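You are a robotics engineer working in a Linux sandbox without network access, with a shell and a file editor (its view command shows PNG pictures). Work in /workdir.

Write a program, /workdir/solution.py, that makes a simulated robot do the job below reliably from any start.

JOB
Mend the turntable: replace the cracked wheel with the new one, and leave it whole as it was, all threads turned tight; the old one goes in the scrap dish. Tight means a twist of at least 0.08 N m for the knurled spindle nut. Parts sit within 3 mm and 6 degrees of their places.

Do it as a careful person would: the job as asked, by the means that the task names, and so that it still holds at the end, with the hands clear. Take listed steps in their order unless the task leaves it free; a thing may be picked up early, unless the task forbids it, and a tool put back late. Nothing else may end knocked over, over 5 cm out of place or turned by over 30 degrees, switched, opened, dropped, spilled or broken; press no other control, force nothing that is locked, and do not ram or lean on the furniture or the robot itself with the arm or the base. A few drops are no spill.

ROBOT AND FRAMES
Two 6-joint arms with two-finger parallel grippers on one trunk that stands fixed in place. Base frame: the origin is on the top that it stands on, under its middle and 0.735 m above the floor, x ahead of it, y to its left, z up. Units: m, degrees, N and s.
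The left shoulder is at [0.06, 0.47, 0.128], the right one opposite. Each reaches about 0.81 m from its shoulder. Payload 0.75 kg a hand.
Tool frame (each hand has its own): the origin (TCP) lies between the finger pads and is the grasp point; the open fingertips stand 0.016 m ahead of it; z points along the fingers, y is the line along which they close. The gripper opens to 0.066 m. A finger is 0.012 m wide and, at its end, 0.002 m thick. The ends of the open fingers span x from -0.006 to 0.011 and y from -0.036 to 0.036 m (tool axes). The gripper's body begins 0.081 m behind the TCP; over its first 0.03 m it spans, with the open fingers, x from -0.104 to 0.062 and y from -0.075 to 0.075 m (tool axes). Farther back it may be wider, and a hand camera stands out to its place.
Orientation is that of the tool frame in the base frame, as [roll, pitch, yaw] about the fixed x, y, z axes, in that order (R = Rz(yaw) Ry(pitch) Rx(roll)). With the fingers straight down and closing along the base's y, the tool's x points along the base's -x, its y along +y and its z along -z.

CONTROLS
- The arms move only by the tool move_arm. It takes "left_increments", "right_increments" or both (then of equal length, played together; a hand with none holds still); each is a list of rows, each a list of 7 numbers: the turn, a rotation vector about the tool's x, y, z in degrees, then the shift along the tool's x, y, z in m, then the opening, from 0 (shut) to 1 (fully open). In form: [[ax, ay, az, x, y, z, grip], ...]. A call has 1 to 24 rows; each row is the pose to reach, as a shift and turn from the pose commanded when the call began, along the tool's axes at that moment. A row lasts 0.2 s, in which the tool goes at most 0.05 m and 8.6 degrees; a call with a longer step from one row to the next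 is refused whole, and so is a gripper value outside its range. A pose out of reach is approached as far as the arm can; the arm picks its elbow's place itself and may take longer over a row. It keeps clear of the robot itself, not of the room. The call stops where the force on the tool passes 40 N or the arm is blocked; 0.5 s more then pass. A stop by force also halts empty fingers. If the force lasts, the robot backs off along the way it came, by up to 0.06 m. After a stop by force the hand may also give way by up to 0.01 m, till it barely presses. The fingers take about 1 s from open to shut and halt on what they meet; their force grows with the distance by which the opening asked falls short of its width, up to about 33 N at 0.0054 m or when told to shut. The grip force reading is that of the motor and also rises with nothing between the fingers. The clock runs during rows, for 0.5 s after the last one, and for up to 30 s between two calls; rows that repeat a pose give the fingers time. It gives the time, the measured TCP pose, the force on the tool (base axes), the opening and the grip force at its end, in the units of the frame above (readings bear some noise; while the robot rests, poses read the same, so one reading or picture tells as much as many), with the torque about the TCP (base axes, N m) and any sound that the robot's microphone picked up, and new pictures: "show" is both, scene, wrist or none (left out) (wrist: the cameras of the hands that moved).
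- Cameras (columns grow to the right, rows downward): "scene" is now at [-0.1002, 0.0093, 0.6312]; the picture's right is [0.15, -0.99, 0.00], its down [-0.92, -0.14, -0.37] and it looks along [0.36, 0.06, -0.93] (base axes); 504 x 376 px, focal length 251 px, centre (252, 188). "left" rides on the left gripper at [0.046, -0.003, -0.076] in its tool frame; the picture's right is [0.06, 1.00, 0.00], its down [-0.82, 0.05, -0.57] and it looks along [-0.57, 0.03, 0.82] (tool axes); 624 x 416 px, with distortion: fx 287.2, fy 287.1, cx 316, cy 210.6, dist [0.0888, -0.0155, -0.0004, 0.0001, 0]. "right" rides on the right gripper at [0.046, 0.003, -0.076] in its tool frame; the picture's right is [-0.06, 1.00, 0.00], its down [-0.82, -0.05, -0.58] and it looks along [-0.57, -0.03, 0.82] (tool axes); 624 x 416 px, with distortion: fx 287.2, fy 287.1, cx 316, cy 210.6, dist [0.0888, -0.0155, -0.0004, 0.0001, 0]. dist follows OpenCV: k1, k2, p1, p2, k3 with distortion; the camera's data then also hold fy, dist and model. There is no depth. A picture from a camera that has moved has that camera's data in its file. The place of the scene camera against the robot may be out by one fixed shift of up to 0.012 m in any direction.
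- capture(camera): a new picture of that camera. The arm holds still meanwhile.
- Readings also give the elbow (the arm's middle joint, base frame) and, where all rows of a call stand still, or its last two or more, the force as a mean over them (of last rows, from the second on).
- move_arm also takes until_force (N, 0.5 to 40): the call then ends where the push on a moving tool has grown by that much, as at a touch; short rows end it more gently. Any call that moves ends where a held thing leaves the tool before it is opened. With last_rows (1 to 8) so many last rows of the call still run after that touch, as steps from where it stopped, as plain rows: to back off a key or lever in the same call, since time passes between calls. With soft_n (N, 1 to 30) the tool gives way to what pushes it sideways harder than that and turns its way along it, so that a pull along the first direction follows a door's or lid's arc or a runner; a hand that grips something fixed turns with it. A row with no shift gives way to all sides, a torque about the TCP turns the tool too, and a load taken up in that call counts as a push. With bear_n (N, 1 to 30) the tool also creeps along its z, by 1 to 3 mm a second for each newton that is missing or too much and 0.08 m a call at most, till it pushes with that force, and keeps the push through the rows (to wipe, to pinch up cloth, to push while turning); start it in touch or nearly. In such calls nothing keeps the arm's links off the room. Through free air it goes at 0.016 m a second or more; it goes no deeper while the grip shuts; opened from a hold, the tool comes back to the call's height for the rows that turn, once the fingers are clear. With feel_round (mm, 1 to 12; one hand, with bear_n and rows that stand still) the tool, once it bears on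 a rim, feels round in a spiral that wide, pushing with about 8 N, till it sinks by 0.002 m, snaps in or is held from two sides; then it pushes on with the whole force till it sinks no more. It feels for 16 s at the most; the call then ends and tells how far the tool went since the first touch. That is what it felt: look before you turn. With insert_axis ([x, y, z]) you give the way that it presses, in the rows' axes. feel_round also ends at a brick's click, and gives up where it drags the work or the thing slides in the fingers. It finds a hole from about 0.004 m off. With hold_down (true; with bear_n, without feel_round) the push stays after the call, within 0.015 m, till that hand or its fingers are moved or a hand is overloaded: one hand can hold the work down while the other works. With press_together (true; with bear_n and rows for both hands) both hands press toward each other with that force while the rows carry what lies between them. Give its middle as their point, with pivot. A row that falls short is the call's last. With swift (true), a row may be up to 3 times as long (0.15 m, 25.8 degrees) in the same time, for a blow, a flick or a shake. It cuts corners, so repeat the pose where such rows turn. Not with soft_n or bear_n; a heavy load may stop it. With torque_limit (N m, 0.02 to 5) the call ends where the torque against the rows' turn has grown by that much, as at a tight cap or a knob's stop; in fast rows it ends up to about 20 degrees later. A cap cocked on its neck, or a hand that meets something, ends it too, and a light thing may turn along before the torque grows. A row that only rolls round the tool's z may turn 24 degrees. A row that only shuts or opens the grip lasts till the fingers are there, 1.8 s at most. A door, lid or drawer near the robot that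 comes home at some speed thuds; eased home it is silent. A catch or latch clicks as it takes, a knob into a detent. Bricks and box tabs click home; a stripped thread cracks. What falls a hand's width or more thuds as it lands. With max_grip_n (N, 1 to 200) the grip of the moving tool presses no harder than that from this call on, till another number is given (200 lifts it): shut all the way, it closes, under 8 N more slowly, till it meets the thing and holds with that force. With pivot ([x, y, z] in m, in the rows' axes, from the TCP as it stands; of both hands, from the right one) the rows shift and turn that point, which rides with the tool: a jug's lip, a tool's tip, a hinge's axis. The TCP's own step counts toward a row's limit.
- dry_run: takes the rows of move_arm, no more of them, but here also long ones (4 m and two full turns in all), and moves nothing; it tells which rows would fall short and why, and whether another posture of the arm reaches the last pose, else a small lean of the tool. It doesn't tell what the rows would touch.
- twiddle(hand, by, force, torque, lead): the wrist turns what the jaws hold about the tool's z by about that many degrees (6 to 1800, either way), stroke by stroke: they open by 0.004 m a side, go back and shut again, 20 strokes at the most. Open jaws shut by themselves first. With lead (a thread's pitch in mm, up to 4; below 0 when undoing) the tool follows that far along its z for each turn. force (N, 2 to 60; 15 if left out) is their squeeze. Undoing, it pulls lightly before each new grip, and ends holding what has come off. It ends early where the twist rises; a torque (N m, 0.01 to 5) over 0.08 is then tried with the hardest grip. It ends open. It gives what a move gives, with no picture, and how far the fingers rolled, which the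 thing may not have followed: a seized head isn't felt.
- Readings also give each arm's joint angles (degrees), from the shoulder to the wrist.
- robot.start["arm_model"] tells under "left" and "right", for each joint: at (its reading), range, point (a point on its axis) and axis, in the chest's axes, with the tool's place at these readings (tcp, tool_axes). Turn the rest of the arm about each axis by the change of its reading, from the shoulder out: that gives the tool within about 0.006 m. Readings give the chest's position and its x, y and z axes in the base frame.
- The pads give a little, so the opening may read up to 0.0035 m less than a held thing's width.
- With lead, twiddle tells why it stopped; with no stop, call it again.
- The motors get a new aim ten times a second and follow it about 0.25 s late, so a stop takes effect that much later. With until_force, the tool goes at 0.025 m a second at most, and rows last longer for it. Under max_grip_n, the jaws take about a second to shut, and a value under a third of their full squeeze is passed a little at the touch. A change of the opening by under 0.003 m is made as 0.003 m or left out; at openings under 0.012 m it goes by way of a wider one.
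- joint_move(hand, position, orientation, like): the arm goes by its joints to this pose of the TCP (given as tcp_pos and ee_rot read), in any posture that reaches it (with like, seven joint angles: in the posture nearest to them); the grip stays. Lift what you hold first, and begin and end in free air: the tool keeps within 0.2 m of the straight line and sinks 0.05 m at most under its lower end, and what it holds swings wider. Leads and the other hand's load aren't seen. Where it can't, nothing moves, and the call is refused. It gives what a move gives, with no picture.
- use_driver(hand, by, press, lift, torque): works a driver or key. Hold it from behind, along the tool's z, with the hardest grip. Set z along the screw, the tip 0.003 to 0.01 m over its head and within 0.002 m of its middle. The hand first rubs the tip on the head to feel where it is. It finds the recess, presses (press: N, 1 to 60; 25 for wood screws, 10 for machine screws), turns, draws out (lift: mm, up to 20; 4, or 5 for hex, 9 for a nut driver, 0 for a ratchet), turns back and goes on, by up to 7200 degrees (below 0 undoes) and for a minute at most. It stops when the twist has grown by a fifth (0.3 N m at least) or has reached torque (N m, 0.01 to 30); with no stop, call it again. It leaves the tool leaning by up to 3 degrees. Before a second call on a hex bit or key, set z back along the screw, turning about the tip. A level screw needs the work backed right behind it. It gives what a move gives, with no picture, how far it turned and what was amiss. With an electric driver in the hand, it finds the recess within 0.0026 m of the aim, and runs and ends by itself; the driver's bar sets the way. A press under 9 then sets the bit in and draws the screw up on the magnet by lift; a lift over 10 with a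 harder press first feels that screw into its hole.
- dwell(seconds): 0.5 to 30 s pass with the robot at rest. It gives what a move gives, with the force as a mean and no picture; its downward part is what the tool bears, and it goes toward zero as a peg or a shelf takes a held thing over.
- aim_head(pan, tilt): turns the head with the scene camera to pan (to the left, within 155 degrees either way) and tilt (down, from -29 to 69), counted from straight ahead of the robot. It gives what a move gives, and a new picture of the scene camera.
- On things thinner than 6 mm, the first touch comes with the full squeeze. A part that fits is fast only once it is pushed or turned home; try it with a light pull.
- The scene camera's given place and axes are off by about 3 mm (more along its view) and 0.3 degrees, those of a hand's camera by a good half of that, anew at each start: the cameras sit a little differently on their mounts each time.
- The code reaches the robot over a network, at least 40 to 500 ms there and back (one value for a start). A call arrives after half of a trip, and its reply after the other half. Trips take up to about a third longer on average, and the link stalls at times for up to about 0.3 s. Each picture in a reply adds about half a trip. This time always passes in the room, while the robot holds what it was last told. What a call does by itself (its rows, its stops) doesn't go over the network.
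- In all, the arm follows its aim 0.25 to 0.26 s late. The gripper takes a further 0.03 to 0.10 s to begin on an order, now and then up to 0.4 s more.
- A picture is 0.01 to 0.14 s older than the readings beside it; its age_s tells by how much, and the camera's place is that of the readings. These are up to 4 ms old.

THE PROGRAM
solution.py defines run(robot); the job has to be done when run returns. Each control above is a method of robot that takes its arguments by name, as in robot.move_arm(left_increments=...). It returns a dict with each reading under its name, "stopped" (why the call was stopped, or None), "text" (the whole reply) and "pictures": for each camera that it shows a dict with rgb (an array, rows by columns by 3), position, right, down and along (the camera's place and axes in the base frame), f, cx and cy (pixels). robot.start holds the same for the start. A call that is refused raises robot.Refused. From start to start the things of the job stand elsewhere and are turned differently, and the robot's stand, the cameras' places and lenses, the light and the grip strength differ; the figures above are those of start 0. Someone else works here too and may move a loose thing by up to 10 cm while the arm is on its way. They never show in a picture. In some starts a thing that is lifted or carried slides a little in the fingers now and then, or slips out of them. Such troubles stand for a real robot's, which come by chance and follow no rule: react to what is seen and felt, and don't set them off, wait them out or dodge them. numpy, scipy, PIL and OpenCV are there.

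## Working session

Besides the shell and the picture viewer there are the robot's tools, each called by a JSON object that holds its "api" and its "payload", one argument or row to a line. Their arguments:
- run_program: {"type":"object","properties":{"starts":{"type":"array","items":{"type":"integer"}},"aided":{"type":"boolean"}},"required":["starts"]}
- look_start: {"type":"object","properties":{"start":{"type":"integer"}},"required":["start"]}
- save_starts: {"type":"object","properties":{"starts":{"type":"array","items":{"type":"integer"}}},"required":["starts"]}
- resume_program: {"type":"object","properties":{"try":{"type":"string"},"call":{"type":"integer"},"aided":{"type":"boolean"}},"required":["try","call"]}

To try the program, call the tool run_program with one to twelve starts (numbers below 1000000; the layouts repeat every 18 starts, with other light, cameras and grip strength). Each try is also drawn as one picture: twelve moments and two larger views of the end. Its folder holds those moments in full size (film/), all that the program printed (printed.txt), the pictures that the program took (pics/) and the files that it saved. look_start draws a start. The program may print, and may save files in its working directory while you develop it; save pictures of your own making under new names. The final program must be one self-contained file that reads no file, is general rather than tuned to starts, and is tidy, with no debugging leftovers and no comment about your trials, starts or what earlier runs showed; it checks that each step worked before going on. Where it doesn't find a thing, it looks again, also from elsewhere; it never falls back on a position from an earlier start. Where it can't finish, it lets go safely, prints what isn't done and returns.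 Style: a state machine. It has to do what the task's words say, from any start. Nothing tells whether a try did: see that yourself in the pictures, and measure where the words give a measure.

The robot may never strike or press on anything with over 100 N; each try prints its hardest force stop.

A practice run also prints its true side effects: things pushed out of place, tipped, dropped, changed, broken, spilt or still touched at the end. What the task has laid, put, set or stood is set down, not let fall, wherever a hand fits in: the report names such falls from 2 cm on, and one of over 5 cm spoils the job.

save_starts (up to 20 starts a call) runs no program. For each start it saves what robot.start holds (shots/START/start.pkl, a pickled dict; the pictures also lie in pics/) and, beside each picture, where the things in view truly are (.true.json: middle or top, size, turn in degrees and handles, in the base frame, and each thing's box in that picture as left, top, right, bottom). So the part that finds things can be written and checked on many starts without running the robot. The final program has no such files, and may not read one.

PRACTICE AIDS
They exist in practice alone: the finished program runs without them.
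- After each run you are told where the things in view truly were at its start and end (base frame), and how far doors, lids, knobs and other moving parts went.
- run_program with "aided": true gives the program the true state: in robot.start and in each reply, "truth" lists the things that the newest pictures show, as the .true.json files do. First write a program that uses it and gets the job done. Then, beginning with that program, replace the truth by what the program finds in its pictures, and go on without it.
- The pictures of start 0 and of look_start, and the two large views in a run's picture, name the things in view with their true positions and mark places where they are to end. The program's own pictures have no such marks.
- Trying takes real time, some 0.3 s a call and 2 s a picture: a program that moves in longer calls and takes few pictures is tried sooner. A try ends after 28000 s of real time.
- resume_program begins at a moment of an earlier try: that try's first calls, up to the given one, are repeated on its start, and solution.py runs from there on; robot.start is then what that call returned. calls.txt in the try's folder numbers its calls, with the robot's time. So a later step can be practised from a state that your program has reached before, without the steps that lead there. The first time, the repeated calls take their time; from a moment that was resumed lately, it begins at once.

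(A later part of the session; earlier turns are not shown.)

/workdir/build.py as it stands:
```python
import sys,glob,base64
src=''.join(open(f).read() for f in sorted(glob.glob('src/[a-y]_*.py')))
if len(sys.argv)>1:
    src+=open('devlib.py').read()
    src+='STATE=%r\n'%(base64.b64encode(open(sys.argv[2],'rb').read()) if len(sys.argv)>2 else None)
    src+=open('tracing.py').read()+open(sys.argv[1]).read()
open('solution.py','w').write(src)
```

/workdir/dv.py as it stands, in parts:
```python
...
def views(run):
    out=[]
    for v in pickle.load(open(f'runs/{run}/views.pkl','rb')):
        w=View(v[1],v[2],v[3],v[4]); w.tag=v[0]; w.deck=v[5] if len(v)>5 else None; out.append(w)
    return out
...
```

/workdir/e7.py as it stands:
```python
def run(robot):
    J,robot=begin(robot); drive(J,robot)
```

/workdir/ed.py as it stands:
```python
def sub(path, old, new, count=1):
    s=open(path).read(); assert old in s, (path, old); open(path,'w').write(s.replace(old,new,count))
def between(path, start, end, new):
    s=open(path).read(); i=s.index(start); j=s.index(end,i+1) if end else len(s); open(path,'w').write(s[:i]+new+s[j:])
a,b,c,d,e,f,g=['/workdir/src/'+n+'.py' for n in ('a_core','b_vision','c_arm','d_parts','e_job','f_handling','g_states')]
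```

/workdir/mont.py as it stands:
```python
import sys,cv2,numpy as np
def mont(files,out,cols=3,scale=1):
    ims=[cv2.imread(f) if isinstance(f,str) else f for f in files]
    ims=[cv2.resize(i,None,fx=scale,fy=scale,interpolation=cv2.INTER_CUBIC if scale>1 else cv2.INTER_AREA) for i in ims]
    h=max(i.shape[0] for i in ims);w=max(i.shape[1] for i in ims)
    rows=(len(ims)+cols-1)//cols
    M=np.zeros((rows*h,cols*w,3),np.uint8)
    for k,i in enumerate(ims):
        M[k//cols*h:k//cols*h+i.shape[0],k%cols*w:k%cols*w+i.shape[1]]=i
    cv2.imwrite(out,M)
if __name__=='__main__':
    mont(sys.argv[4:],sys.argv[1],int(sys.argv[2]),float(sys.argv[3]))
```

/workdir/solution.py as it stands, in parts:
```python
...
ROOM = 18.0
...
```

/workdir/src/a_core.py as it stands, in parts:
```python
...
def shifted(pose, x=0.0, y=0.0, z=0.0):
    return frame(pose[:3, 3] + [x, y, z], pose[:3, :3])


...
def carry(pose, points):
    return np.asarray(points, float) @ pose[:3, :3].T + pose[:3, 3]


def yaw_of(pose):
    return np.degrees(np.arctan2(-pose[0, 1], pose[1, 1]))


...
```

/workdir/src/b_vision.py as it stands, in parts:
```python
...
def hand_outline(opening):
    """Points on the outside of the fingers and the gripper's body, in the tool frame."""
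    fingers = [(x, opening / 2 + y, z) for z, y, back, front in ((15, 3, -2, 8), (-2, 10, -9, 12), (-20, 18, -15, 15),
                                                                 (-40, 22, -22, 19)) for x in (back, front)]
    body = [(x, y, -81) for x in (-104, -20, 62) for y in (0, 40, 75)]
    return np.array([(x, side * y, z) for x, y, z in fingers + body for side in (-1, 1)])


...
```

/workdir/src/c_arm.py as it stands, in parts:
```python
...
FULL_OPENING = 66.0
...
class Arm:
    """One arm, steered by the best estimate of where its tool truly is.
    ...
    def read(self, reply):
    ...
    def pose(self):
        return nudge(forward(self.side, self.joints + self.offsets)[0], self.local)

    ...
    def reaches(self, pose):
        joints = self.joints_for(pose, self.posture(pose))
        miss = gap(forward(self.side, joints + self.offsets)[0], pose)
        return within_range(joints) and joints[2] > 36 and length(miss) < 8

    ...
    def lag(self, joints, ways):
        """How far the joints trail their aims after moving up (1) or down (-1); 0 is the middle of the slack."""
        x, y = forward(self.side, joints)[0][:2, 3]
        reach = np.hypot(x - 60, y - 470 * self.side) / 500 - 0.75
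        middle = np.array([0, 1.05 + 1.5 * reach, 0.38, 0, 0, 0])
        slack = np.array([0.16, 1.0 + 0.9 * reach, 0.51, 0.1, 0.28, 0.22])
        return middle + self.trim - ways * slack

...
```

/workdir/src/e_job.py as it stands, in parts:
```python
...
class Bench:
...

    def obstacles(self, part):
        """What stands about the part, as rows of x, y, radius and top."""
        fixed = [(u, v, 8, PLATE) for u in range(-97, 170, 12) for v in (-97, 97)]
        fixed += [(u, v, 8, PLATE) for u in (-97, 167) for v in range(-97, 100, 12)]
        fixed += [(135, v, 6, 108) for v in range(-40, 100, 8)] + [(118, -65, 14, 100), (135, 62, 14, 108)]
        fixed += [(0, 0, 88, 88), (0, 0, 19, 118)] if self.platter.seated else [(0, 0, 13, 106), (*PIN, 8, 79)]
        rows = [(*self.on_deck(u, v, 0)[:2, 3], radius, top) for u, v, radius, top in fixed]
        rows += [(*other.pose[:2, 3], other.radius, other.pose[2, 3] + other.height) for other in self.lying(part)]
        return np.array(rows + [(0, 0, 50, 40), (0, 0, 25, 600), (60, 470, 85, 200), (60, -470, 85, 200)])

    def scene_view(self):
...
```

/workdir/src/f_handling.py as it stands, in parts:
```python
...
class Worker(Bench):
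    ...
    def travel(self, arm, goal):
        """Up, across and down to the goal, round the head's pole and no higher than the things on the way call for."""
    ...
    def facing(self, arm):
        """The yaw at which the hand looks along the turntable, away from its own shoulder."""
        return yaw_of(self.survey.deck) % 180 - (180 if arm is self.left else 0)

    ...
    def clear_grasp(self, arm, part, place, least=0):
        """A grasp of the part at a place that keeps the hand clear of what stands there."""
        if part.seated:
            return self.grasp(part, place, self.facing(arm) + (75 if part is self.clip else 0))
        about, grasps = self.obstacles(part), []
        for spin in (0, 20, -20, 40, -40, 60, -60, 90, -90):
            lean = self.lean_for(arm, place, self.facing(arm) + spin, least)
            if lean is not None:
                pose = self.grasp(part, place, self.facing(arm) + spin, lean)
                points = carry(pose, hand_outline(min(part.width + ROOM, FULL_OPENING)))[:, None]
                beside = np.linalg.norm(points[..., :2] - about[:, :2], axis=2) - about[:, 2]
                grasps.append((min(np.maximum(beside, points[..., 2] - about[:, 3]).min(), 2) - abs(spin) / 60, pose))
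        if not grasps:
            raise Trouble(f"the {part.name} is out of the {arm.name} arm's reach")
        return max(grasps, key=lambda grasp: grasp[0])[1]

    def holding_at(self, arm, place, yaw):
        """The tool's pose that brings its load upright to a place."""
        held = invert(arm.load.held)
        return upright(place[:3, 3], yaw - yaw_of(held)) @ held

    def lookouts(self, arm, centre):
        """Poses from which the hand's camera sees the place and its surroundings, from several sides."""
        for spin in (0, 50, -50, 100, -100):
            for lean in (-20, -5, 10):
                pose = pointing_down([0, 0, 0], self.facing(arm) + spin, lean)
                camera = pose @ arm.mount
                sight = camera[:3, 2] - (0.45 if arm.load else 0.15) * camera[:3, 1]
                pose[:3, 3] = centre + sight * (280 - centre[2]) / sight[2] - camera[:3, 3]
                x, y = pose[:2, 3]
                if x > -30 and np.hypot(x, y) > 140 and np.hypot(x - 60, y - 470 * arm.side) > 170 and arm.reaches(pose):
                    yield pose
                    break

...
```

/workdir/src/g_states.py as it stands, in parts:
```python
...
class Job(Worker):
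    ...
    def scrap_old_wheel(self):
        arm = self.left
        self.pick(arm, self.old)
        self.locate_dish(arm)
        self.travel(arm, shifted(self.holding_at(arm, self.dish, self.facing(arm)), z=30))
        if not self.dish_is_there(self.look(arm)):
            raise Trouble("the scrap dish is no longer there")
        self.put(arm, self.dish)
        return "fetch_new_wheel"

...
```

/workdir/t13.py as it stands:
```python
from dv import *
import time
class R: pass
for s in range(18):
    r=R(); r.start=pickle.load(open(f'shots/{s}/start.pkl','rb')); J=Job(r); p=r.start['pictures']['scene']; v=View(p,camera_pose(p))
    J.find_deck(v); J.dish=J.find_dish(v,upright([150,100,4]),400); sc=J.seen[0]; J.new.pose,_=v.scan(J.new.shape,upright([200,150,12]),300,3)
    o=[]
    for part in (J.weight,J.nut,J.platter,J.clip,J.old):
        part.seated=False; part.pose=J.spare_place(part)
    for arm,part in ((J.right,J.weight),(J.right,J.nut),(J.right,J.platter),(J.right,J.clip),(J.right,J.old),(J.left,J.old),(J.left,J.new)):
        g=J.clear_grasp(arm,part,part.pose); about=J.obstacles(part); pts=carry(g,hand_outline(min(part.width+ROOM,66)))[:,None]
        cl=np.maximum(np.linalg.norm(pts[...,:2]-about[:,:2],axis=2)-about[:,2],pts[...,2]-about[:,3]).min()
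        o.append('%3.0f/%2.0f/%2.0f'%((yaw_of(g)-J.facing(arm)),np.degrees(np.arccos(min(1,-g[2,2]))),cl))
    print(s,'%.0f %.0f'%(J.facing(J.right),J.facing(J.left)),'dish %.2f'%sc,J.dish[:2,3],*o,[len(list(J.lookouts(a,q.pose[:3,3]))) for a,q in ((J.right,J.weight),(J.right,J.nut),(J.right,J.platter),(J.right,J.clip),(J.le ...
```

```bash
cd /workdir && sed -i 's/J.dish=J.find_dish(v,upright(\[150,100,4\]),400); sc=J.seen\[0\]/J.dish,sc=J.find_dish(v,upright([150,100,4]),400)/' t13.py && cat >> t13.py <<'E'
    J.left.load=J.old; print('      dish lookouts',[ (np.round(p[:3,3]).tolist()) for p in J.lookouts(J.left,J.dish[:3,3])][:2])
E
python3 t13.py | cut -c1-170; python3 build.py e7.py
```

```text
0 102 -78 dish 0.97 [  2. 196.]   0/ 0/55   0/ 0/39   0/ 0/42   0/ 0/30   0/ 0/12   0/ 5/14   0/ 0/57 [5, 5, 5, 5, 2, 5]
      dish lookouts [[2.0, 186.0, 201.0], [54.0, 165.0, 194.0]]
1 83 -97 dish 0.95 [ 30. 212.]   0/ 0/33   0/ 0/44   0/ 0/48   0/ 0/30   0/ 0/12   0/10/11   0/ 0/34 [5, 5, 5, 5, 1, 5]
      dish lookouts [[22.0, 153.0, 190.0], [70.0, 168.0, 190.0]]
2 83 -97 dish 0.88 [ 30. 216.]   0/ 0/37   0/ 0/40   0/ 0/48   0/ 0/30   0/ 0/12   0/ 0/14   0/ 0/59 [5, 5, 5, 5, 5, 5]
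      dish lookouts [[22.0, 155.0, 192.0], [72.0, 170.0, 192.0]]
3 81 -99 dish 0.98 [ 66. 180.]   0/ 0/35   0/ 0/43   0/ 0/45   0/ 0/30   0/ 0/12   0/ 0/14   0/ 0/43 [5, 5, 4, 5, 5, 5]
      dish lookouts [[64.0, 170.0, 200.0], [106.0, 134.0, 192.0]]
4 89 -91 dish 0.99 [ 18. 176.]   0/ 0/45   0/ 0/47   0/ 0/48   0/ 0/30   0/ 0/12   0/ 0/14   0/ 0/67 [5, 5, 5, 5, 4, 5]
      dish lookouts [[17.0, 164.0, 200.0], [65.0, 134.0, 193.0]]
5 86 -94 dish 0.95 [ 38. 208.]   0/ 0/40   0/ 0/37   0/ 0/50   0/ 0/30   0/ 0/12   0/ 0/14   0/ 0/48 [5, 5, 5, 5, 4, 5]
      dish lookouts [[32.0, 146.0, 192.0], [82.0, 163.0, 192.0]]
6 91 -89 dish 0.99 [  6. 168.]   0/ 0/23  20/ 0/27   0/ 0/47   0/ 0/30   0/ 0/12  -0/25/ 6  -0/ 0/103 [5, 5, 5, 5, 1, 5]
      dish lookouts [[6.0, 155.0, 199.0], [16.0, 160.0, 199.0]]
7 90 -90 dish 0.97 [ 38. 188.]   0/ 0/46   0/ 0/47   0/ 0/47   0/ 0/30   0/ 0/12   0/ 0/14   0/ 0/59 [5, 5, 5, 5, 5, 5]
      dish lookouts [[37.0, 178.0, 198.0], [83.0, 148.0, 191.0]]
8 93 -87 dish 0.90 [ 38. 196.]   0/ 0/49   0/ 0/47   0/ 0/45   0/ 0/30   0/ 0/12   0/ 0/14   0/ 0/32 [5, 5, 5, 5, 4, 5]
      dish lookouts [[39.0, 136.0, 195.0], [85.0, 158.0, 195.0]]
9 88 -92 dish 0.98 [ 34. 184.]   0/ 0/28   0/ 0/31   0/ 0/48   0/ 0/30   0/ 0/12   0/ 0/14   0/ 0/59 [5, 5, 5, 5, 3, 5]
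      dish lookouts [[33.0, 173.0, 199.0], [80.0, 142.0, 192.0]]
10 84 -96 dish 0.96 [ 18. 180.]   0/ 0/39   0/ 0/45   0/ 0/50   0/ 0/30   0/ 0/12   0/ 0/14   0/ 0/33 [5, 5, 5, 5, 4, 5]
      dish lookouts [[16.0, 168.0, 200.0], [62.0, 134.0, 192.0]]
11 103 -77 dish 0.95 [ 34. 168.]   0/ 0/55   0/ 0/45   0/ 0/42   0/ 0/30   0/ 0/12   0/ 5/14   0/ 0/33 [5, 5, 5, 5, 2, 5]
      dish lookouts [[33.0, 156.0, 204.0], [88.0, 136.0, 196.0]]
12 76 -104 dish 0.95 [ 18. 188.]   0/ 0/23   0/ 0/39   0/ 0/40   0/ 0/30   0/ 0/12  -0/15/ 8  -0/ 0/66 [5, 5, 4, 5, 1, 5]
      dish lookouts [[15.0, 179.0, 200.0], [53.0, 139.0, 193.0]]
13 89 -91 dish 0.96 [ 26. 220.]   0/ 0/34   0/ 0/45   0/ 0/48   0/ 0/30   0/ 0/12   0/10/11   0/ 0/59 [5, 5, 5, 5, 2, 5]
      dish lookouts [[24.0, 157.0, 190.0], [73.0, 178.0, 190.0]]
14 90 -90 dish 0.92 [ 10. 136.]   0/ 0/46   0/ 0/47   0/ 0/47   0/ 0/30   0/ 0/12   0/ 0/14   0/ 0/22 [5, 5, 5, 5, 4, 5]
      dish lookouts [[8.0, 183.0, 214.0], [-27.0, 165.0, 214.0]]
15 89 -91 dish 0.98 [ 26. 232.]   0/ 0/45   0/ 0/47   0/ 0/48   0/ 0/30   0/ 0/12   0/ 0/14   0/ 0/68 [5, 5, 5, 5, 4, 5]
      dish lookouts [[24.0, 170.0, 193.0], [72.0, 190.0, 193.0]]
16 100 -80 dish 0.90 [ 18. 192.]   0/ 0/54   0/ 0/47   0/ 0/42   0/ 0/30   0/ 0/12   0/10/11   0/ 0/52 [5, 5, 5, 5, 2, 5]
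      dish lookouts [[19.0, 181.0, 199.0], [71.0, 161.0, 191.0]]
17 105 -75 dish 0.99 [ 18. 204.]   0/ 0/55   0/ 0/39   0/ 0/42   0/ 0/30   0/ 0/12   0/15/ 8   0/ 0/66 [5, 5, 5, 5, 2, 5]
      dish lookouts [[34.0, 146.0, 190.0], [72.0, 179.0, 190.0]]
```

```bash
cd /workdir && python3 - <<'E'
from ed import *
sub(f,'''        about, grasps = self.obstacles(part), []
''','''        grasps = []
''')
sub(f,'''                points = carry(pose, hand_outline(min(part.width + ROOM, FULL_OPENING)))[:, None]
                beside = np.linalg.norm(points[..., :2] - about[:, :2], axis=2) - about[:, 2]
                grasps.append((min(np.maximum(beside, points[..., 2] - about[:, 3]).min(), 2) - abs(spin) / 60, pose))
''','''                room = self.clearance(pose, min(part.width + ROOM, FULL_OPENING), part)
                grasps.append((min(room, 4) - abs(spin) / 60, pose))
''')
sub(f,'''                x, y = pose[:2, 3]
                if x > -30 and np.hypot(x, y) > 140 and np.hypot(x - 60, y - 470 * arm.side) > 170 and arm.reaches(pose):''','''                if pose[0, 3] > -30 and self.clearance(pose, FULL_OPENING) > 25 and arm.reaches(pose):''')
sub(e,'''    def obstacles(self, part):
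        """What stands about the part, as rows of x, y, radius and top."""''','''    def clearance(self, pose, opening, part=None):
        """The least room between a hand and what stands about, other than the part that it is after."""''')
sub(e,'''        return np.array(rows + [(0, 0, 50, 40), (0, 0, 25, 600), (60, 470, 85, 200), (60, -470, 85, 200)])
''','''        rows = np.array(rows + [(0, 0, 50, 40), (0, 0, 25, 600), (60, 470, 85, 300), (60, -470, 85, 300)])
        points = carry(pose, hand_outline(opening))[:, None]
        beside = np.linalg.norm(points[..., :2] - rows[:, :2], axis=2) - rows[:, 2]
        return np.maximum(beside, points[..., 2] - rows[:, 3]).min()
''')
sub(g,'''        self.travel(arm, shifted(self.holding_at(arm, self.dish, self.facing(arm)), z=30))
''','''        yaw = yaw_of(self.clear_grasp(arm, self.old, self.dish))
        self.travel(arm, shifted(self.holding_at(arm, self.dish, yaw), z=30))
''')
s=open('t13.py').read()
i=s.index("; about=J.obstacles"); j=s.index("        o.append")
s=s[:i]+"; cl=J.clearance(g,min(part.width+ROOM,66),part)\n"+s[j:]
s=s.replace("(J.left,J.old),(J.left,J.new)):\n        g=","(J.left,J.old),(J.left,J.new),(J.left,None)):\n        place=part.pose if part else J.dish; part=part or J.old\n        g=").replace("clear_grasp(arm,part,part.pose)","clear_grasp(arm,part,place)").replace("; print('      dish lookouts',","; s in (1,14) and print('      dish lookouts',")
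open('t13.py','w').write(s)
E
python3 t13.py | cut -c1-170; python3 build.py e7.py
```

```text
0 102 -78 dish 0.97 [  2. 196.]   0/ 0/55   0/ 0/39   0/ 0/42   0/ 0/30   0/ 0/12   0/ 5/14   0/ 0/57   0/ 0/60 [5, 5, 5, 5, 2, 5]
1 83 -97 dish 0.95 [ 30. 212.]   0/ 0/33   0/ 0/44   0/ 0/48   0/ 0/30   0/ 0/12   0/10/11   0/ 0/34   0/ 0/63 [4, 5, 4, 5, 1, 5]
      dish lookouts [[28.0, 203.0, 197.0], [70.0, 168.0, 190.0]]
2 83 -97 dish 0.88 [ 30. 216.]   0/ 0/37   0/ 0/40   0/ 0/48   0/ 0/30   0/ 0/12   0/ 0/14   0/ 0/59   0/ 0/27 [3, 5, 4, 5, 5, 5]
3 81 -99 dish 0.98 [ 66. 180.]   0/ 0/35   0/ 0/43   0/ 0/45   0/ 0/30   0/ 0/12   0/ 0/14   0/ 0/43   0/ 0/11 [4, 5, 4, 5, 5, 5]
4 89 -91 dish 0.99 [ 18. 176.]   0/ 0/45   0/ 0/47   0/ 0/48   0/ 0/30   0/ 0/12   0/ 0/14   0/ 0/67   0/ 0/46 [4, 5, 5, 5, 4, 5]
5 86 -94 dish 0.95 [ 38. 208.]   0/ 0/40   0/ 0/37   0/ 0/50   0/ 0/30   0/ 0/12   0/ 0/14   0/ 0/48   0/ 0/51 [4, 5, 5, 5, 4, 5]
6 91 -89 dish 0.99 [  6. 168.]   0/ 0/23  20/ 0/27   0/ 0/47   0/ 0/30   0/ 0/12  -0/25/ 6  -0/ 0/103  -0/ 0/37 [4, 5, 5, 5, 1, 5]
7 90 -90 dish 0.97 [ 38. 188.]   0/ 0/46   0/ 0/47   0/ 0/47   0/ 0/30   0/ 0/12   0/ 0/14   0/ 0/59   0/ 0/45 [4, 5, 5, 5, 5, 5]
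8 93 -87 dish 0.90 [ 38. 196.]   0/ 0/49   0/ 0/47   0/ 0/45   0/ 0/30   0/ 0/12   0/ 0/14   0/ 0/32   0/ 0/51 [5, 5, 5, 5, 4, 5]
9 88 -92 dish 0.98 [ 34. 184.]   0/ 0/28   0/ 0/31   0/ 0/48   0/ 0/30   0/ 0/12   0/ 0/14   0/ 0/59   0/ 0/51 [4, 5, 5, 5, 4, 5]
10 84 -96 dish 0.96 [ 18. 180.]   0/ 0/39   0/ 0/45   0/ 0/50   0/ 0/30   0/ 0/12   0/ 0/14   0/ 0/33   0/ 0/49 [4, 5, 4, 5, 4, 5]
11 103 -77 dish 0.95 [ 34. 168.]   0/ 0/55   0/ 0/45   0/ 0/42   0/ 0/30   0/ 0/12   0/ 5/14   0/ 0/33   0/ 0/25 [5, 5, 5, 5, 2, 5]
12 76 -104 dish 0.95 [ 18. 188.]   0/ 0/23   0/ 0/39   0/ 0/40   0/ 0/30   0/ 0/12  -0/15/ 8  -0/ 0/66  -0/ 0/56 [3, 5, 4, 5, 1, 5]
13 89 -91 dish 0.96 [ 26. 220.]   0/ 0/34   0/ 0/45   0/ 0/48   0/ 0/30   0/ 0/12   0/10/11   0/ 0/59   0/ 0/65 [4, 5, 5, 5, 2, 5]
14 90 -90 dish 0.92 [ 10. 136.]   0/ 0/46   0/ 0/47   0/ 0/47   0/ 0/30   0/ 0/12   0/ 0/14   0/ 0/22   0/ 0/ 6 [4, 5, 5, 5, 4, 5]
      dish lookouts [[8.0, 183.0, 214.0], [17.0, 128.0, 201.0]]
15 89 -91 dish 0.98 [ 26. 232.]   0/ 0/45   0/ 0/47   0/ 0/48   0/ 0/30   0/ 0/12   0/ 0/14   0/ 0/68   0/ 0/60 [4, 5, 5, 5, 4, 5]
16 100 -80 dish 0.90 [ 18. 192.]   0/ 0/54   0/ 0/47   0/ 0/42   0/ 0/30   0/ 0/12   0/10/11   0/ 0/52   0/ 0/55 [5, 5, 5, 5, 2, 5]
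17 105 -75 dish 0.99 [ 18. 204.]   0/ 0/55   0/ 0/39   0/ 0/42   0/ 0/30   0/ 0/12   0/15/ 8   0/ 0/66   0/ 0/61 [5, 5, 5, 5, 2, 5]
```

{"api": "run_program", "payload": {
  "starts": [104,105,107,109]
}}

```text
start 104: the program ran to its end; ended at 441 s after 259 calls; force stops 1, the hardest at 53 N; side effects: turntable base is still touched; turntable worn is still touched; picture: runs/032_start104/film.png
truly, at the start (base frame, m): turntable middle [0.188, -0.086, 0.054], turned 90.0 degrees; new wheel middle [0.246, 0.147, 0.017], turned 84.0 degrees; platter middle [0.188, -0.121, 0.08], turned 90.0 degrees; record weight middle [0.188, -0.121, 0.117], turned 90.0 degrees; turntable scrap top [0.002, 0.136, 0.004], turned 89.0 degrees; spares tray middle [0.215, 0.186, 0.006], turned 84.0 degrees; scrap dish middle [0.002, 0.136, 0.011], turned 89.0 degrees
truly, at the end (base frame, m): turntable middle [0.187, -0.09, 0.054], turned 89.0 degrees; new wheel middle [0.246, 0.147, 0.017], turned 84.0 degrees; platter middle [0.266, -0.476, 0.02], turned 90.0 degrees; record weight middle [-0.004, -0.275, 0.017], turned 89.0 degrees; axle clip middle [0.182, -0.174, 0.057], turned 14.0 degrees; knurled spindle nut middle [-0.007, -0.195, 0.006], turned -167.0 degrees; cracked wheel middle [0.181, -0.04, 0.057], turned 98.0 degrees; turntable scrap top [0.004, 0.14, 0.004], turned 89.0 degrees; spares tray middle [0.215, 0.186, 0.006], turned 84.0 degrees; scrap dish middle [0.004, 0.14, 0.011], turned 89.0 degrees; turntable leaflet middle [-0.187, -0.029, 0.133], turned 85.0 degrees
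] yaw 164.6 z [-0.05 -0.13] w 15.0 F [ 0.   0.8 -8.6] Tz 0.02
  #153 v28 r 0.91 [ 0.  -0.  -0.3 -0.1  0.   0. ] deck [ 186.3 -121.2]
     load axle clip 0.62 [-0.  -0.1  0.3 -0.  -0. ] at [ 2.2 -0.1 17.8]
  #160 v29 r 0.78 [ 1.2  0.3  0.3  0.4 -0.   0.3] deck [ 188.8 -121.4]
     load axle clip 0.62 [-0.4 -0.   0.8 -0.  -0. ] at [ 1.7 -0.1 18.5]
     lowered -1.9 [ 0.3  7.5 17.1]
  #169 v30 r 0.72 [-0.1  0.   0.4 -0.  -0.  -0. ] deck [ 189.1 -121.3]
     spot axle clip 0.82 0.57 ([185.0, -171.3, 51.6], [-50.1, 3.7, 51.6])
== remove_old_wheel 303s stash 169
  #171 v31 r 0.88 [ 0.7  0.2 -0.6 -0.  -0.1  0.1] deck [ 189.3 -121. ]
     spot cracked wheel 0.62 0.88 ([236.4, -84.1, 58.4], [37.2, -46.8, 58.4])
     width 42.8 #176 yaw 90 lean 0 grip 32.2
  #179 v32 r 0.87 [-0.1 -0.2  0.4 -0.   0.  -0. ] deck [ 189.4 -121.1]
     load cracked wheel 0.80 [-0.2 -0.1  0.1 -0.1 -0. ] at [ 2.2 -0.1 17.3]
  #181 v33 r 0.88 [-0.6  0.4 -0.3 -0.  -0.   0. ] deck [ 189.4 -120.8]
     load cracked wheel 0.83 [ 0.   0.  -0.1 -0.1  0. ] at [ 2.2 -0.1 17.3]
     lowered -0.6 [-4.  -8.4  5.7]
  #189 v34 r 0.89 [ 0.   0.3 -0.   0.   0.1 -0. ] deck [ 189.5 -120.9]
     spot cracked wheel 0.62 0.90 ([182.4, -44.2, 51.1], [76.6, 7.5, 51.1])
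== scrap_old_wheel 336s stash 190
  #193 v35 l 0.90 [-0.   0.6 -1.  -0.3  0.1 -0.2] deck [ 190.6 -123.8]
     spot cracked wheel 0.73 0.99 ([183.8, -47.6, 51.8], [76.2, 7.3, 51.8])
     width 42.8 #198 yaw -90 lean 0 grip 31.9
  #201 v36 l 0.86 [0.  0.6 1.5 0.  0.  0. ] deck [ 190.4 -123.6]
     load cracked wheel 1.00 [-0.1  0.   0.3 -0.   0.1] at [ 2.7  0.  18. ]
  #204 v37 l
     dish [  6. 140.   4.] -0 0.78
  #206 v38 l
     red True
  #208 v39 l
     load cracked wheel 0.90 [ 0.1 -0.  -0.4 -0.   0. ] at [ 2.9  0.  17.6]
     lowered 3.3 [ 0.3 -2.4  7.1]
TROUBLE #212 scrap_old_wheel the left arm fell short
#216 379s      TROUBLE l p [  5.12 133.83  21.17] yaw -90.0 z [-0.32 -1.76] w 53.8 F [1.1 0.7 3.4] Tz 0.09
TROUBLE #216 scrap_old_wheel the left arm was stopped: stopped in row 2 (left hand): the force on the tool passed its limit at 53 N (the readings are from afte
== scrap_old_wheel 388s stash 222
  #224 v40 l
     spot cracked wheel 0.68 0.93 ([6.0, 137.7, 5.7], [260.3, 185.8, 5.7])
     width 43.0 #237 yaw -90 lean 0 grip 31.2
TROUBLE #249 scrap_old_wheel the cracked wheel does not come off
== scrap_old_wheel 424s stash 253
TROUBLE #254 scrap_old_wheel the left arm fell short
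TROUBLE #259 scrap_old_wheel the left arm fell short
GIVE UP

start 105: the program ran to its end; ended at 836 s after 555 calls; force stops 2, the hardest at 40 N; side effects: none; picture: runs/032_start105/film.png
truly, at the start (base frame, m): turntable middle [0.208, -0.082, 0.054], turned 89.0 degrees; new wheel middle [0.242, 0.226, 0.017], turned 81.0 degrees; platter middle [0.207, -0.117, 0.08], turned 89.0 degrees; record weight middle [0.207, -0.117, 0.117], turned 89.0 degrees; turntable scrap top [0.025, 0.224, 0.004], turned 103.0 degrees; spares tray middle [0.213, 0.267, 0.006], turned 81.0 degrees; scrap dish middle [0.025, 0.224, 0.011], turned 103.0 degrees
truly, at the end (base frame, m): turntable middle [0.206, -0.088, 0.054], turned 88.0 degrees; new wheel middle [0.252, -0.087, 0.064], turned 81.0 degrees; platter middle [0.205, -0.123, 0.08], turned 88.0 degrees; record weight middle [0.011, -0.288, 0.017], turned 89.0 degrees; axle clip middle [0.252, -0.088, 0.074], turned 12.0 degrees; knurled spindle nut middle [0.204, -0.123, 0.106], turned -34.0 degrees; cracked wheel middle [0.023, 0.224, 0.009], turned 87.0 degrees; turntable scrap top [0.023, 0.223, 0.004], turned 103.0 degrees; spares tray middle [0.213, 0.267, 0.006], turned 81.0 degrees; scrap dish middle [0.023, 0.223, 0.011], turned 103.0 degrees; turntable leaflet middle [-0.198, 0.046, 0.133], turned 79.0 degrees
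 is now the measured one
== tighten_nut 674s stash 437
  #440 v71 r 0.78 [ 0.2  0.1  0.5 -0.4  0.   0.1] deck [ 201.  -123.4]
     spot spindle nut 0.94 0.95 ([200.9, -123.2, 100.3], [0.2, 0.1, 100.3])
  #442 v72 r 0.81 [-0.1  0.1 -0.4  0.  -0.1  0. ] deck [ 201.2 -123.4]
     rise -0.01 0.89 0.86
 [-121 0.29] twist 0.255 [-113 0.13] [-84 0.35] twist 0.268#459 707s      TROUBLE r p [ 211.25 -129.1   118.97] yaw 153.6 z [ 1.55 -0.54] w 14.4 F [0.1 0.8 0.8] Tz -0.02
TROUBLE #459 tighten_nut the right arm was stopped: stopped in row 5 (right hand): the force on the tool passed its limit at 40 N (the readings are from af
== tighten_nut 714s stash 465
  #467 v73 r 0.80 [ 0.1 -0.1  0.3 -0.   0.  -0. ] deck [ 200.9 -123.3]
     spot spindle nut 0.93 0.96 ([200.8, -123.1, 100.2], [0.2, 0.2, 100.2])
  #469 v74 r 0.80 [-0.1  0.  -0.4 -0.  -0.   0.1] deck [ 201.  -123.3]
     rise -0.00 0.89 0.85
 [-120 0.11] [-91 0.29] twist 0.260 [-84 0.14] [-55 0.40] twist 0.390 [-49 0.31] twist 0.130#492 752s      TROUBLE r p [ 207.48 -137.27  119.38] yaw 118.6 z [ 0.68 -2.69] w 0.0 F [ 0.8 -0.8 -0.7] Tz 0.03
TROUBLE #492 tighten_nut the right arm was stopped: stopped in row 1 (right hand): the held thing left the tool; the commanded pose is now the measured one
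== tighten_nut 760s stash 498
  #500 v75 r 0.83 [ 0.  -0.2  0.   0.   0.  -0. ] deck [ 201. -123.]
     spot spindle nut 0.94 0.95 ([200.8, -122.7, 100.1], [0.3, 0.2, 100.1])
  #502 v76 r 0.80 [-0.1  0.3  0.4  0.1 -0.   0. ] deck [ 201.  -123.1]
     rise 0.09 0.93 0.81
 [-121 0.30] twist 0.295 [-113 0.12] [-84 0.27] twist 0.270#520 788s      TROUBLE r p [ 214.71 -128.98  120.15] yaw 150.7 z [ 2.43 -0.78] w 0.0 F [-0.7 -1.9 -0.4] Tz -0.02
TROUBLE #520 tighten_nut the right arm was stopped: stopped in row 5 (right hand): the held thing left the tool; the commanded pose is now the measured one
== tighten_nut 796s stash 526
  #528 v77 r 0.80 [ 0.1 -0.2  0.1 -0.1  0.1 -0. ] deck [ 200.9 -122.7]
     spot spindle nut 0.94 0.95 ([200.6, -122.5, 100.3], [0.2, 0.2, 100.3])
  #530 v78 r 0.82 [-0.   0.  -0.3  0.1 -0.1  0.1] deck [ 201.  -122.7]
     rise 0.09 0.91 0.82
 [-120 0.08] [-91 0.22] twist 0.278 [-84 0.12] [-56 0.36] twist 0.343 [-48 0.16] twist 0.062#555 836s      TROUBLE r p [ 206.81 -137.23  119.83] yaw 103.8 z [-0.03 -2.66] w 0.0 F [ 0.7 -0.9 -0.8] Tz -0.03
TROUBLE #555 tighten_nut the right arm was stopped: stopped in row 4 (right hand): the held thing left the tool; the commanded pose is now the measured one
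GIVE UP

start 107: the program ran to its end; ended at 771 s after 534 calls; force stops 0; side effects: none; picture: runs/032_start107/film.png
truly, at the start (base frame, m): turntable middle [0.207, -0.165, 0.054], turned 104.0 degrees; new wheel middle [0.239, 0.166, 0.017], turned 95.0 degrees; platter middle [0.216, -0.199, 0.08], turned 104.0 degrees; record weight middle [0.216, -0.199, 0.117], turned 104.0 degrees; turntable scrap top [0.022, 0.199, 0.004], turned 108.0 degrees; spares tray middle [0.201, 0.198, 0.006], turned 95.0 degrees
truly, at the end (base frame, m): turntable middle [0.21, -0.161, 0.054], turned 105.0 degrees; new wheel middle [0.254, -0.148, 0.064], turned 95.0 degrees; platter middle [0.219, -0.195, 0.08], turned 105.0 degrees; record weight middle [0.007, -0.283, 0.017], turned 104.0 degrees; knurled spindle nut middle [0.219, -0.195, 0.106], turned 3.0 degrees; cracked wheel middle [0.02, 0.208, 0.009], turned 104.0 degrees; turntable scrap top [0.026, 0.198, 0.004], turned 108.0 degrees; spares tray middle [0.201, 0.198, 0.006], turned 95.0 degrees; scrap dish middle [0.026, 0.198, 0.011], turned 108.0 degrees; turntable leaflet middle [-0.195, -0.089, 0.133], turned 94.0 degrees
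 [-0.1  0.1 -0.2  0.2  0.1  0. ] deck [ 209.2 -201.7]
     rise 5.51 0.70 0.82
  #376 v80 r 0.88 [-0.1  0.1 -0.2  0.2  0.1  0.1] deck [ 209.1 -201.7]
     rise 5.54 0.70 0.82
== tighten_nut 542s stash 377
  #378 v81 r 0.86 [ 0.  -0.1  0.1  0.2 -0.   0. ] deck [ 209.1 -201.6]
     rise 5.63 0.74 0.86
  #385 v82 r 0.90 [ 0.1 -0.  -0.2 -0.1 -0.1 -0. ] deck [ 209.  -201.7]
     rise 4.54 0.73 0.83
  #390 v83 r 0.89 [-0.  0. -0. -0. -0.  0.] deck [ 209.1 -201.8]
     rise 4.15 0.73 0.80
  #399 v84 r 0.88 [-0.   0.1  0.2  0.1 -0.  -0. ] deck [ 209.2 -201.8]
     rise 2.97 0.71 0.80
  #405 v85 r 0.87 [ 0.  -0.   0.1 -0.   0.   0. ] deck [ 209.2 -201.8]
     rise 2.11 0.70 0.78
 [-119 0.10] [-88 0.03] [-58 0.01] [-28 -0.02] [1 0.03] [31 0.02] [61 0.02] [91 0.06] [121 0.05] [151 0.09]  #422 v86 r 0.91 [-0.  -0.  -0.1  0.   0.1  0. ] deck [ 209.1 -201.8]
     rise 1.09 0.59 0.76
 [-119 -0.03] [-89 0.02] [-59 0.07] [-29 0.01] [1 0.00] [30 0.09] [60 0.02] [90 0.03] [120 0.07] [150 0.13]  #436 v87 r 0.87 [ 0.  -0.  -0.1 -0.  -0.1  0. ] deck [ 209.2 -201.8]
     rise 0.21 0.51 0.72
 [-119 -0.02] [-90 0.16] twist 0.128 [-60 0.09] [-31 0.34] twist 0.330 [-24 0.28] twist 0.220 [4 0.41] twist 0.253 [12 0.13]#464 684s      TROUBLE r p [ 199.09 -212.03  120.32] yaw 35.2 z [-2.16 -2.76] w 0.0 F [0.9 2.2 2.9] Tz -0.01
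TROUBLE #464 tighten_nut the right arm was stopped: stopped in row 5 (right hand): the held thing left the tool; the commanded pose is now the measured one
== tighten_nut 692s stash 470
  #472 v88 r 0.85 [-0.1 -0.4  0.4 -0.6  0.1 -0. ] deck [ 209.3 -201.5]
     spot spindle nut 0.94 0.95 ([209.7, -201.2, 100.5], [0.2, -0.4, 100.5])
  #474 v89 r 0.87 [ 0.2 -0.1 -0.1 -0.1 -0.   0. ] deck [ 209.3 -201.5]
     rise 0.41 0.95 0.92
 [-121 0.21] twist 0.160 [-90 0.17] twist 0.128 [-61 0.17] twist 0.085 [-32 0.15] twist 0.130 [-1 0.22] twist 0.105 [28 0.11] [58 0.11] [87 0.20] twist 0.185 [116 0.41] twist 0.367 [123 0.08]#518 755s      TROUBLE r p [ 214.76 -216.61  120.41] yaw -89.9 z [-0.1  -2.67] w 0.0 F [-2.  -4.4 -1.7] Tz 0.02
TROUBLE #518 tighten_nut the right arm was stopped: stopped in row 7 (right hand): the held thing left the tool; the commanded pose is now the measured one
== tighten_nut 762s stash 524
TROUBLE #524 tighten_nut the way is out of the right arm's reach
== tighten_nut 766s stash 529
TROUBLE #529 tighten_nut the way is out of the right arm's reach
== tighten_nut 771s stash 534
TROUBLE #534 tighten_nut the way is out of the right arm's reach
GIVE UP

start 109: the program ran to its end; ended at 1186 s after 702 calls; force stops 0; side effects: none; picture: runs/032_start109/film.png
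truly, at the start (base frame, m): turntable middle [0.2, -0.124, 0.054], turned 83.0 degrees; new wheel middle [0.242, 0.125, 0.017], turned 73.0 degrees; platter middle [0.196, -0.159, 0.08], turned 83.0 degrees; record weight middle [0.196, -0.159, 0.117], turned 83.0 degrees; turntable scrap top [0.03, 0.214, 0.004], turned 72.0 degrees
truly, at the end (base frame, m): turntable middle [0.202, -0.122, 0.054], turned 83.0 degrees; new wheel middle [0.248, -0.126, 0.064], turned 73.0 degrees; platter middle [0.197, -0.157, 0.08], turned 83.0 degrees; record weight middle [0.197, -0.156, 0.117], turned 83.0 degrees; axle clip middle [0.248, -0.126, 0.074], turned 6.0 degrees; cracked wheel middle [0.032, 0.215, 0.009], turned 83.0 degrees; turntable scrap top [0.03, 0.213, 0.004], turned 72.0 degrees; spares tray middle [0.22, 0.169, 0.006], turned 73.0 degrees; scrap dish middle [0.03, 0.213, 0.011], turned 72.0 degrees
96 v114 r 0.92 [-0.  -0.1  0.1 -0.1  0.1  0. ] deck [ 197.6 -159.1]
     rise 1.47 0.66 0.80
 [-120 0.10] [-90 0.02] [-60 0.01] [-30 0.05] [-0 0.02] [29 0.05] [59 0.05] [89 0.07] [119 0.12] [148 0.10]  #510 v115 r 0.94 [-0.   0.1 -0.1 -0.  -0.   0. ] deck [ 197.7 -159.4]
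     rise 0.76 0.62 0.80
 [-119 0.04] [-90 0.19] twist 0.165 [-60 0.24] twist 0.083 [-30 0.23] twist 0.138 [-0 0.22] twist 0.092 [29 0.14] [59 0.15] twist 0.105 [89 0.16] twist 0.130 [118 0.20] twist -0.005 [149 0.21] twist 0.100  #557 v116 r 0.94 [ 0.1 -0.1  0.1  0.  -0.1  0. ] deck [ 197.7 -159.2]
     rise 0.28 0.65 0.76
 [-120 0.14] [-91 0.29] twist 0.092 [-61 0.17] twist 0.170 [-32 0.19] twist 0.042 [-1 0.18] twist 0.112 [29 0.15] twist 0.083 [59 0.20] twist 0.087 [89 0.28] twist 0.193 [118 0.49] twist 0.335 [126 0.13]#604 1032s      TROUBLE r p [ 202.28 -174.06  119.31] yaw -88.2 z [ 0.18 -3.34] w 0.0 F [0.9 1.9 2.4] Tz -0.04
TROUBLE #604 tighten_nut the right arm was stopped: stopped in row 7 (right hand): the held thing left the tool; the commanded pose is now the measured one
== tighten_nut 1040s stash 610
  #613 v117 r 0.46/0.89 [-0.1 -0.2 -0.4 -0.4  0.1  0. ] deck [ 201. -153.]
     spot spindle nut 0.94 0.92 ([201.3, -152.4, 100.2], [0.6, -0.3, 100.2])
  #615 v118 r 0.89 [ 0.3  0.5  0.5  0.  -0.  -0.1] deck [ 200.7 -153.5]
     spot spindle nut 0.93 0.94 ([201.1, -152.9, 100.3], [0.6, -0.3, 100.3])
  #617 v119 r 0.89 [-0.2 -0.2 -0.   0.1 -0.1  0. ] deck [ 200.9 -153.3]
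     rise 0.68 0.90 0.85
 [-120 0.28] twist 0.165 [-90 0.16] twist 0.172 [-60 0.21] twist 0.165 [-30 0.17] twist 0.193 [-0 0.25] twist 0.173 [30 0.19] twist 0.128 [59 0.29] twist 0.210 [89 0.25] twist 0.265 [96 0.39] twist 0.348 [102 0.41] twist 0.365  #673 v120 r 0.89 [-0.   0.2 -0.   0.1 -0.1  0.1] deck [ 201.  -153.6]
     rise 0.79 0.64 0.70
== fit_weight 1143s stash 676
  #679 v121 r
     spot record weight 0.84 0.91 ([2.7, -276.6, 0.6], [-145.7, 182.3, 0.6])
     width 28.8 #684 yaw 83 lean 0 grip 32.0
  #687 v122 r
     load record weight 0.35 [ 0.8  0.1  5.1  0.2 -2.5] at [ 4.2 -0.4 37.4]
  #690 v123 r 0.99 [ 0.  -0.2 -0.5 -0.3  0.2 -0.1] deck [ 200.8 -153.7]
     load record weight 0.81 [ 0.3  0.1 -0.2  0.   0. ] at [ 4.4 -0.3 37.2]
     on #693 [0.   0.   6.37] [1.  2.5 5.4]
     lowered -1.0 [ 1.8  6.  14.1]
  #701 v124 r 0.67 [ 0.1 -0.5  0.3  0.6  0.2 -0. ] deck [ 200.5 -152.2]
     spot record weight 0.93 0.87 ([200.5, -152.2, 100.5], [-0.0, 0.0, 100.5])
== clear_hands 1182s stash 701
stash 702
DONE
```

```bash
cd /workdir && sed -n 205,216p runs/032_start104/calls.txt; cat > t15.py <<'E'
from dv import *
V=views('032_start104')
f=sorted(glob.glob('runs/032_start104/film/*')); im=cv2.imread(f[-2])
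g=lambda v:(255*(v.picture['rgb'][...,::-1]/255.)**.6).astype(np.uint8)
im=cv2.resize((255*(im[130:370,140:500]/255.)**.6).astype(np.uint8),(624,416))
V2=views('031_start12')
cv2.imwrite('v/a.png',np.vstack([np.hstack([im,g(V[39])]),np.hstack([g(V[37]),g(V2[14])])]))
E
python3 t15.py
```

```text
205 367.0 s move_arm
206 367.4 s capture
207 368.5 s move_arm
208 368.8 s capture
209 370.1 s move_arm
210 371.1 s move_arm
211 372.6 s move_arm
212 373.6 s move_arm
213 375.4 s dwell
214 376.5 s move_arm
215 377.5 s move_arm
216 379.0 s move_arm
```

View /workdir/v/a.png

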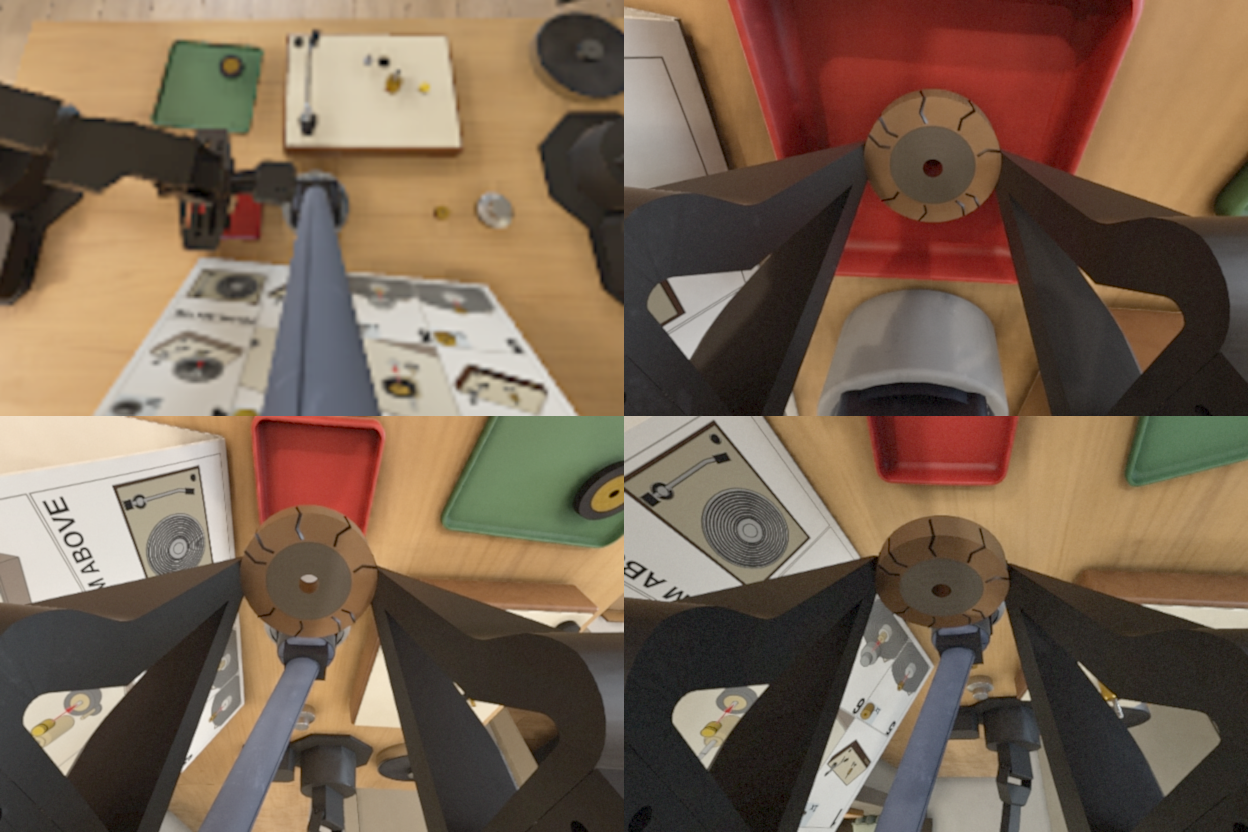

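```bash
cd /workdir && cat > e11.py <<'E'
def run(robot):
    arm=Arm(robot,'left'); arm.aim=arm.joints-arm.lag(arm.joints,0)
    r=robot.move_arm(left_increments=[[0,0,0,0,0,-0.01,0.8],[0,0,0,0,0,-0.021,0.8]])
    print([k for k in r if not k.startswith(('left','right'))]); print(r['text'][-500:]); print(r['left_tcp_pos'],robot.start['left_tcp_pos'])
E
python3 build.py e11.py; grep -n -E "== |rise|TROUBLE" runs/032_start109/printed.txt | tail -28 | cut -c1-100; ls runs/032_start109/*.pkl | tail -8
```

```text
150:TROUBLE #255 remove_clip the axle clip is not where it was set down
151:== remove_clip 459s stash 261
178:== remove_old_wheel 511s stash 297
189:== scrap_old_wheel 542s stash 316
204:== fetch_new_wheel 582s stash 339
217:== fit_new_wheel 625s stash 364
229:== fit_clip 658s stash 387
238:== press_clip 688s stash 406
247:== fit_platter 705s stash 416
259:== start_nut 749s stash 442
269:     rise 5.56 0.76 0.84
271:     rise 5.70 0.76 0.92
272:== tighten_nut 786s stash 464
274:     rise 5.67 0.75 0.84
276:     rise 4.76 0.76 0.90
278:     rise 3.93 0.76 0.88
280:     rise 2.87 0.75 0.90
282:     rise 2.22 0.72 0.88
284:     rise 1.47 0.66 0.80
286:     rise 0.76 0.62 0.80
288:     rise 0.28 0.65 0.76
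289: [-120 0.14] [-91 0.29] twist 0.092 [-61 0.17] twist 0.170 [-32 0.19] twist 0.042 [-1 0.18] twis
290:TROUBLE #604 tighten_nut the right arm was stopped: stopped in row 7 (right hand): the held thin
291:== tighten_nut 1040s stash 610
297:     rise 0.68 0.90 0.85
299:     rise 0.79 0.64 0.70
300:== fit_weight 1143s stash 676
312:== clear_hands 1182s stash 701
runs/032_start109/state416.pkl
runs/032_start109/state442.pkl
runs/032_start109/state464.pkl
runs/032_start109/state610.pkl
runs/032_start109/state676.pkl
runs/032_start109/state701.pkl
runs/032_start109/state702.pkl
runs/032_start109/views.pkl
```

{"api": "resume_program", "payload": {
  "try": "032_start104",
  "call": 211
}}

```text
start 104: the program crashed; ended at 373 s after 0 calls; force stops 0; side effects: none; picture: runs/033_start104/film.png
truly, at the start (base frame, m): turntable middle [0.188, -0.086, 0.054], turned 90.0 degrees; new wheel middle [0.246, 0.147, 0.017], turned 84.0 degrees; platter middle [0.188, -0.121, 0.08], turned 90.0 degrees; record weight middle [0.188, -0.121, 0.117], turned 90.0 degrees; turntable scrap top [0.002, 0.136, 0.004], turned 89.0 degrees; spares tray middle [0.215, 0.186, 0.006], turned 84.0 degrees; scrap dish middle [0.002, 0.136, 0.011], turned 89.0 degrees
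truly, at the end (base frame, m): turntable middle [0.187, -0.09, 0.054], turned 89.0 degrees; new wheel middle [0.246, 0.147, 0.017], turned 84.0 degrees; platter middle [0.266, -0.476, 0.02], turned 90.0 degrees; record weight middle [-0.004, -0.275, 0.017], turned 89.0 degrees; axle clip middle [0.182, -0.174, 0.057], turned 14.0 degrees; knurled spindle nut middle [-0.007, -0.195, 0.006], turned -167.0 degrees; cracked wheel middle [0.004, 0.141, 0.009], turned 90.0 degrees; scrap dish middle [0.002, 0.136, 0.011], turned 89.0 degrees; spares tray middle [0.215, 0.186, 0.006], turned 84.0 degrees; turntable leaflet middle [-0.187, -0.029, 0.133], turned 85.0 degrees
Traceback (most recent call last):
  File "solution.py", line 1407, in run
    arm=Arm(robot,'left'); arm.aim=arm.joints-arm.lag(arm.joints,0)
  File "solution.py", line 391, in __init__
    self.learn_mount(robot.start["pictures"][name])
                     ~~~~~~~~~~~~~~~~~~~~~~~^^^^^^
KeyError: 'left'
```

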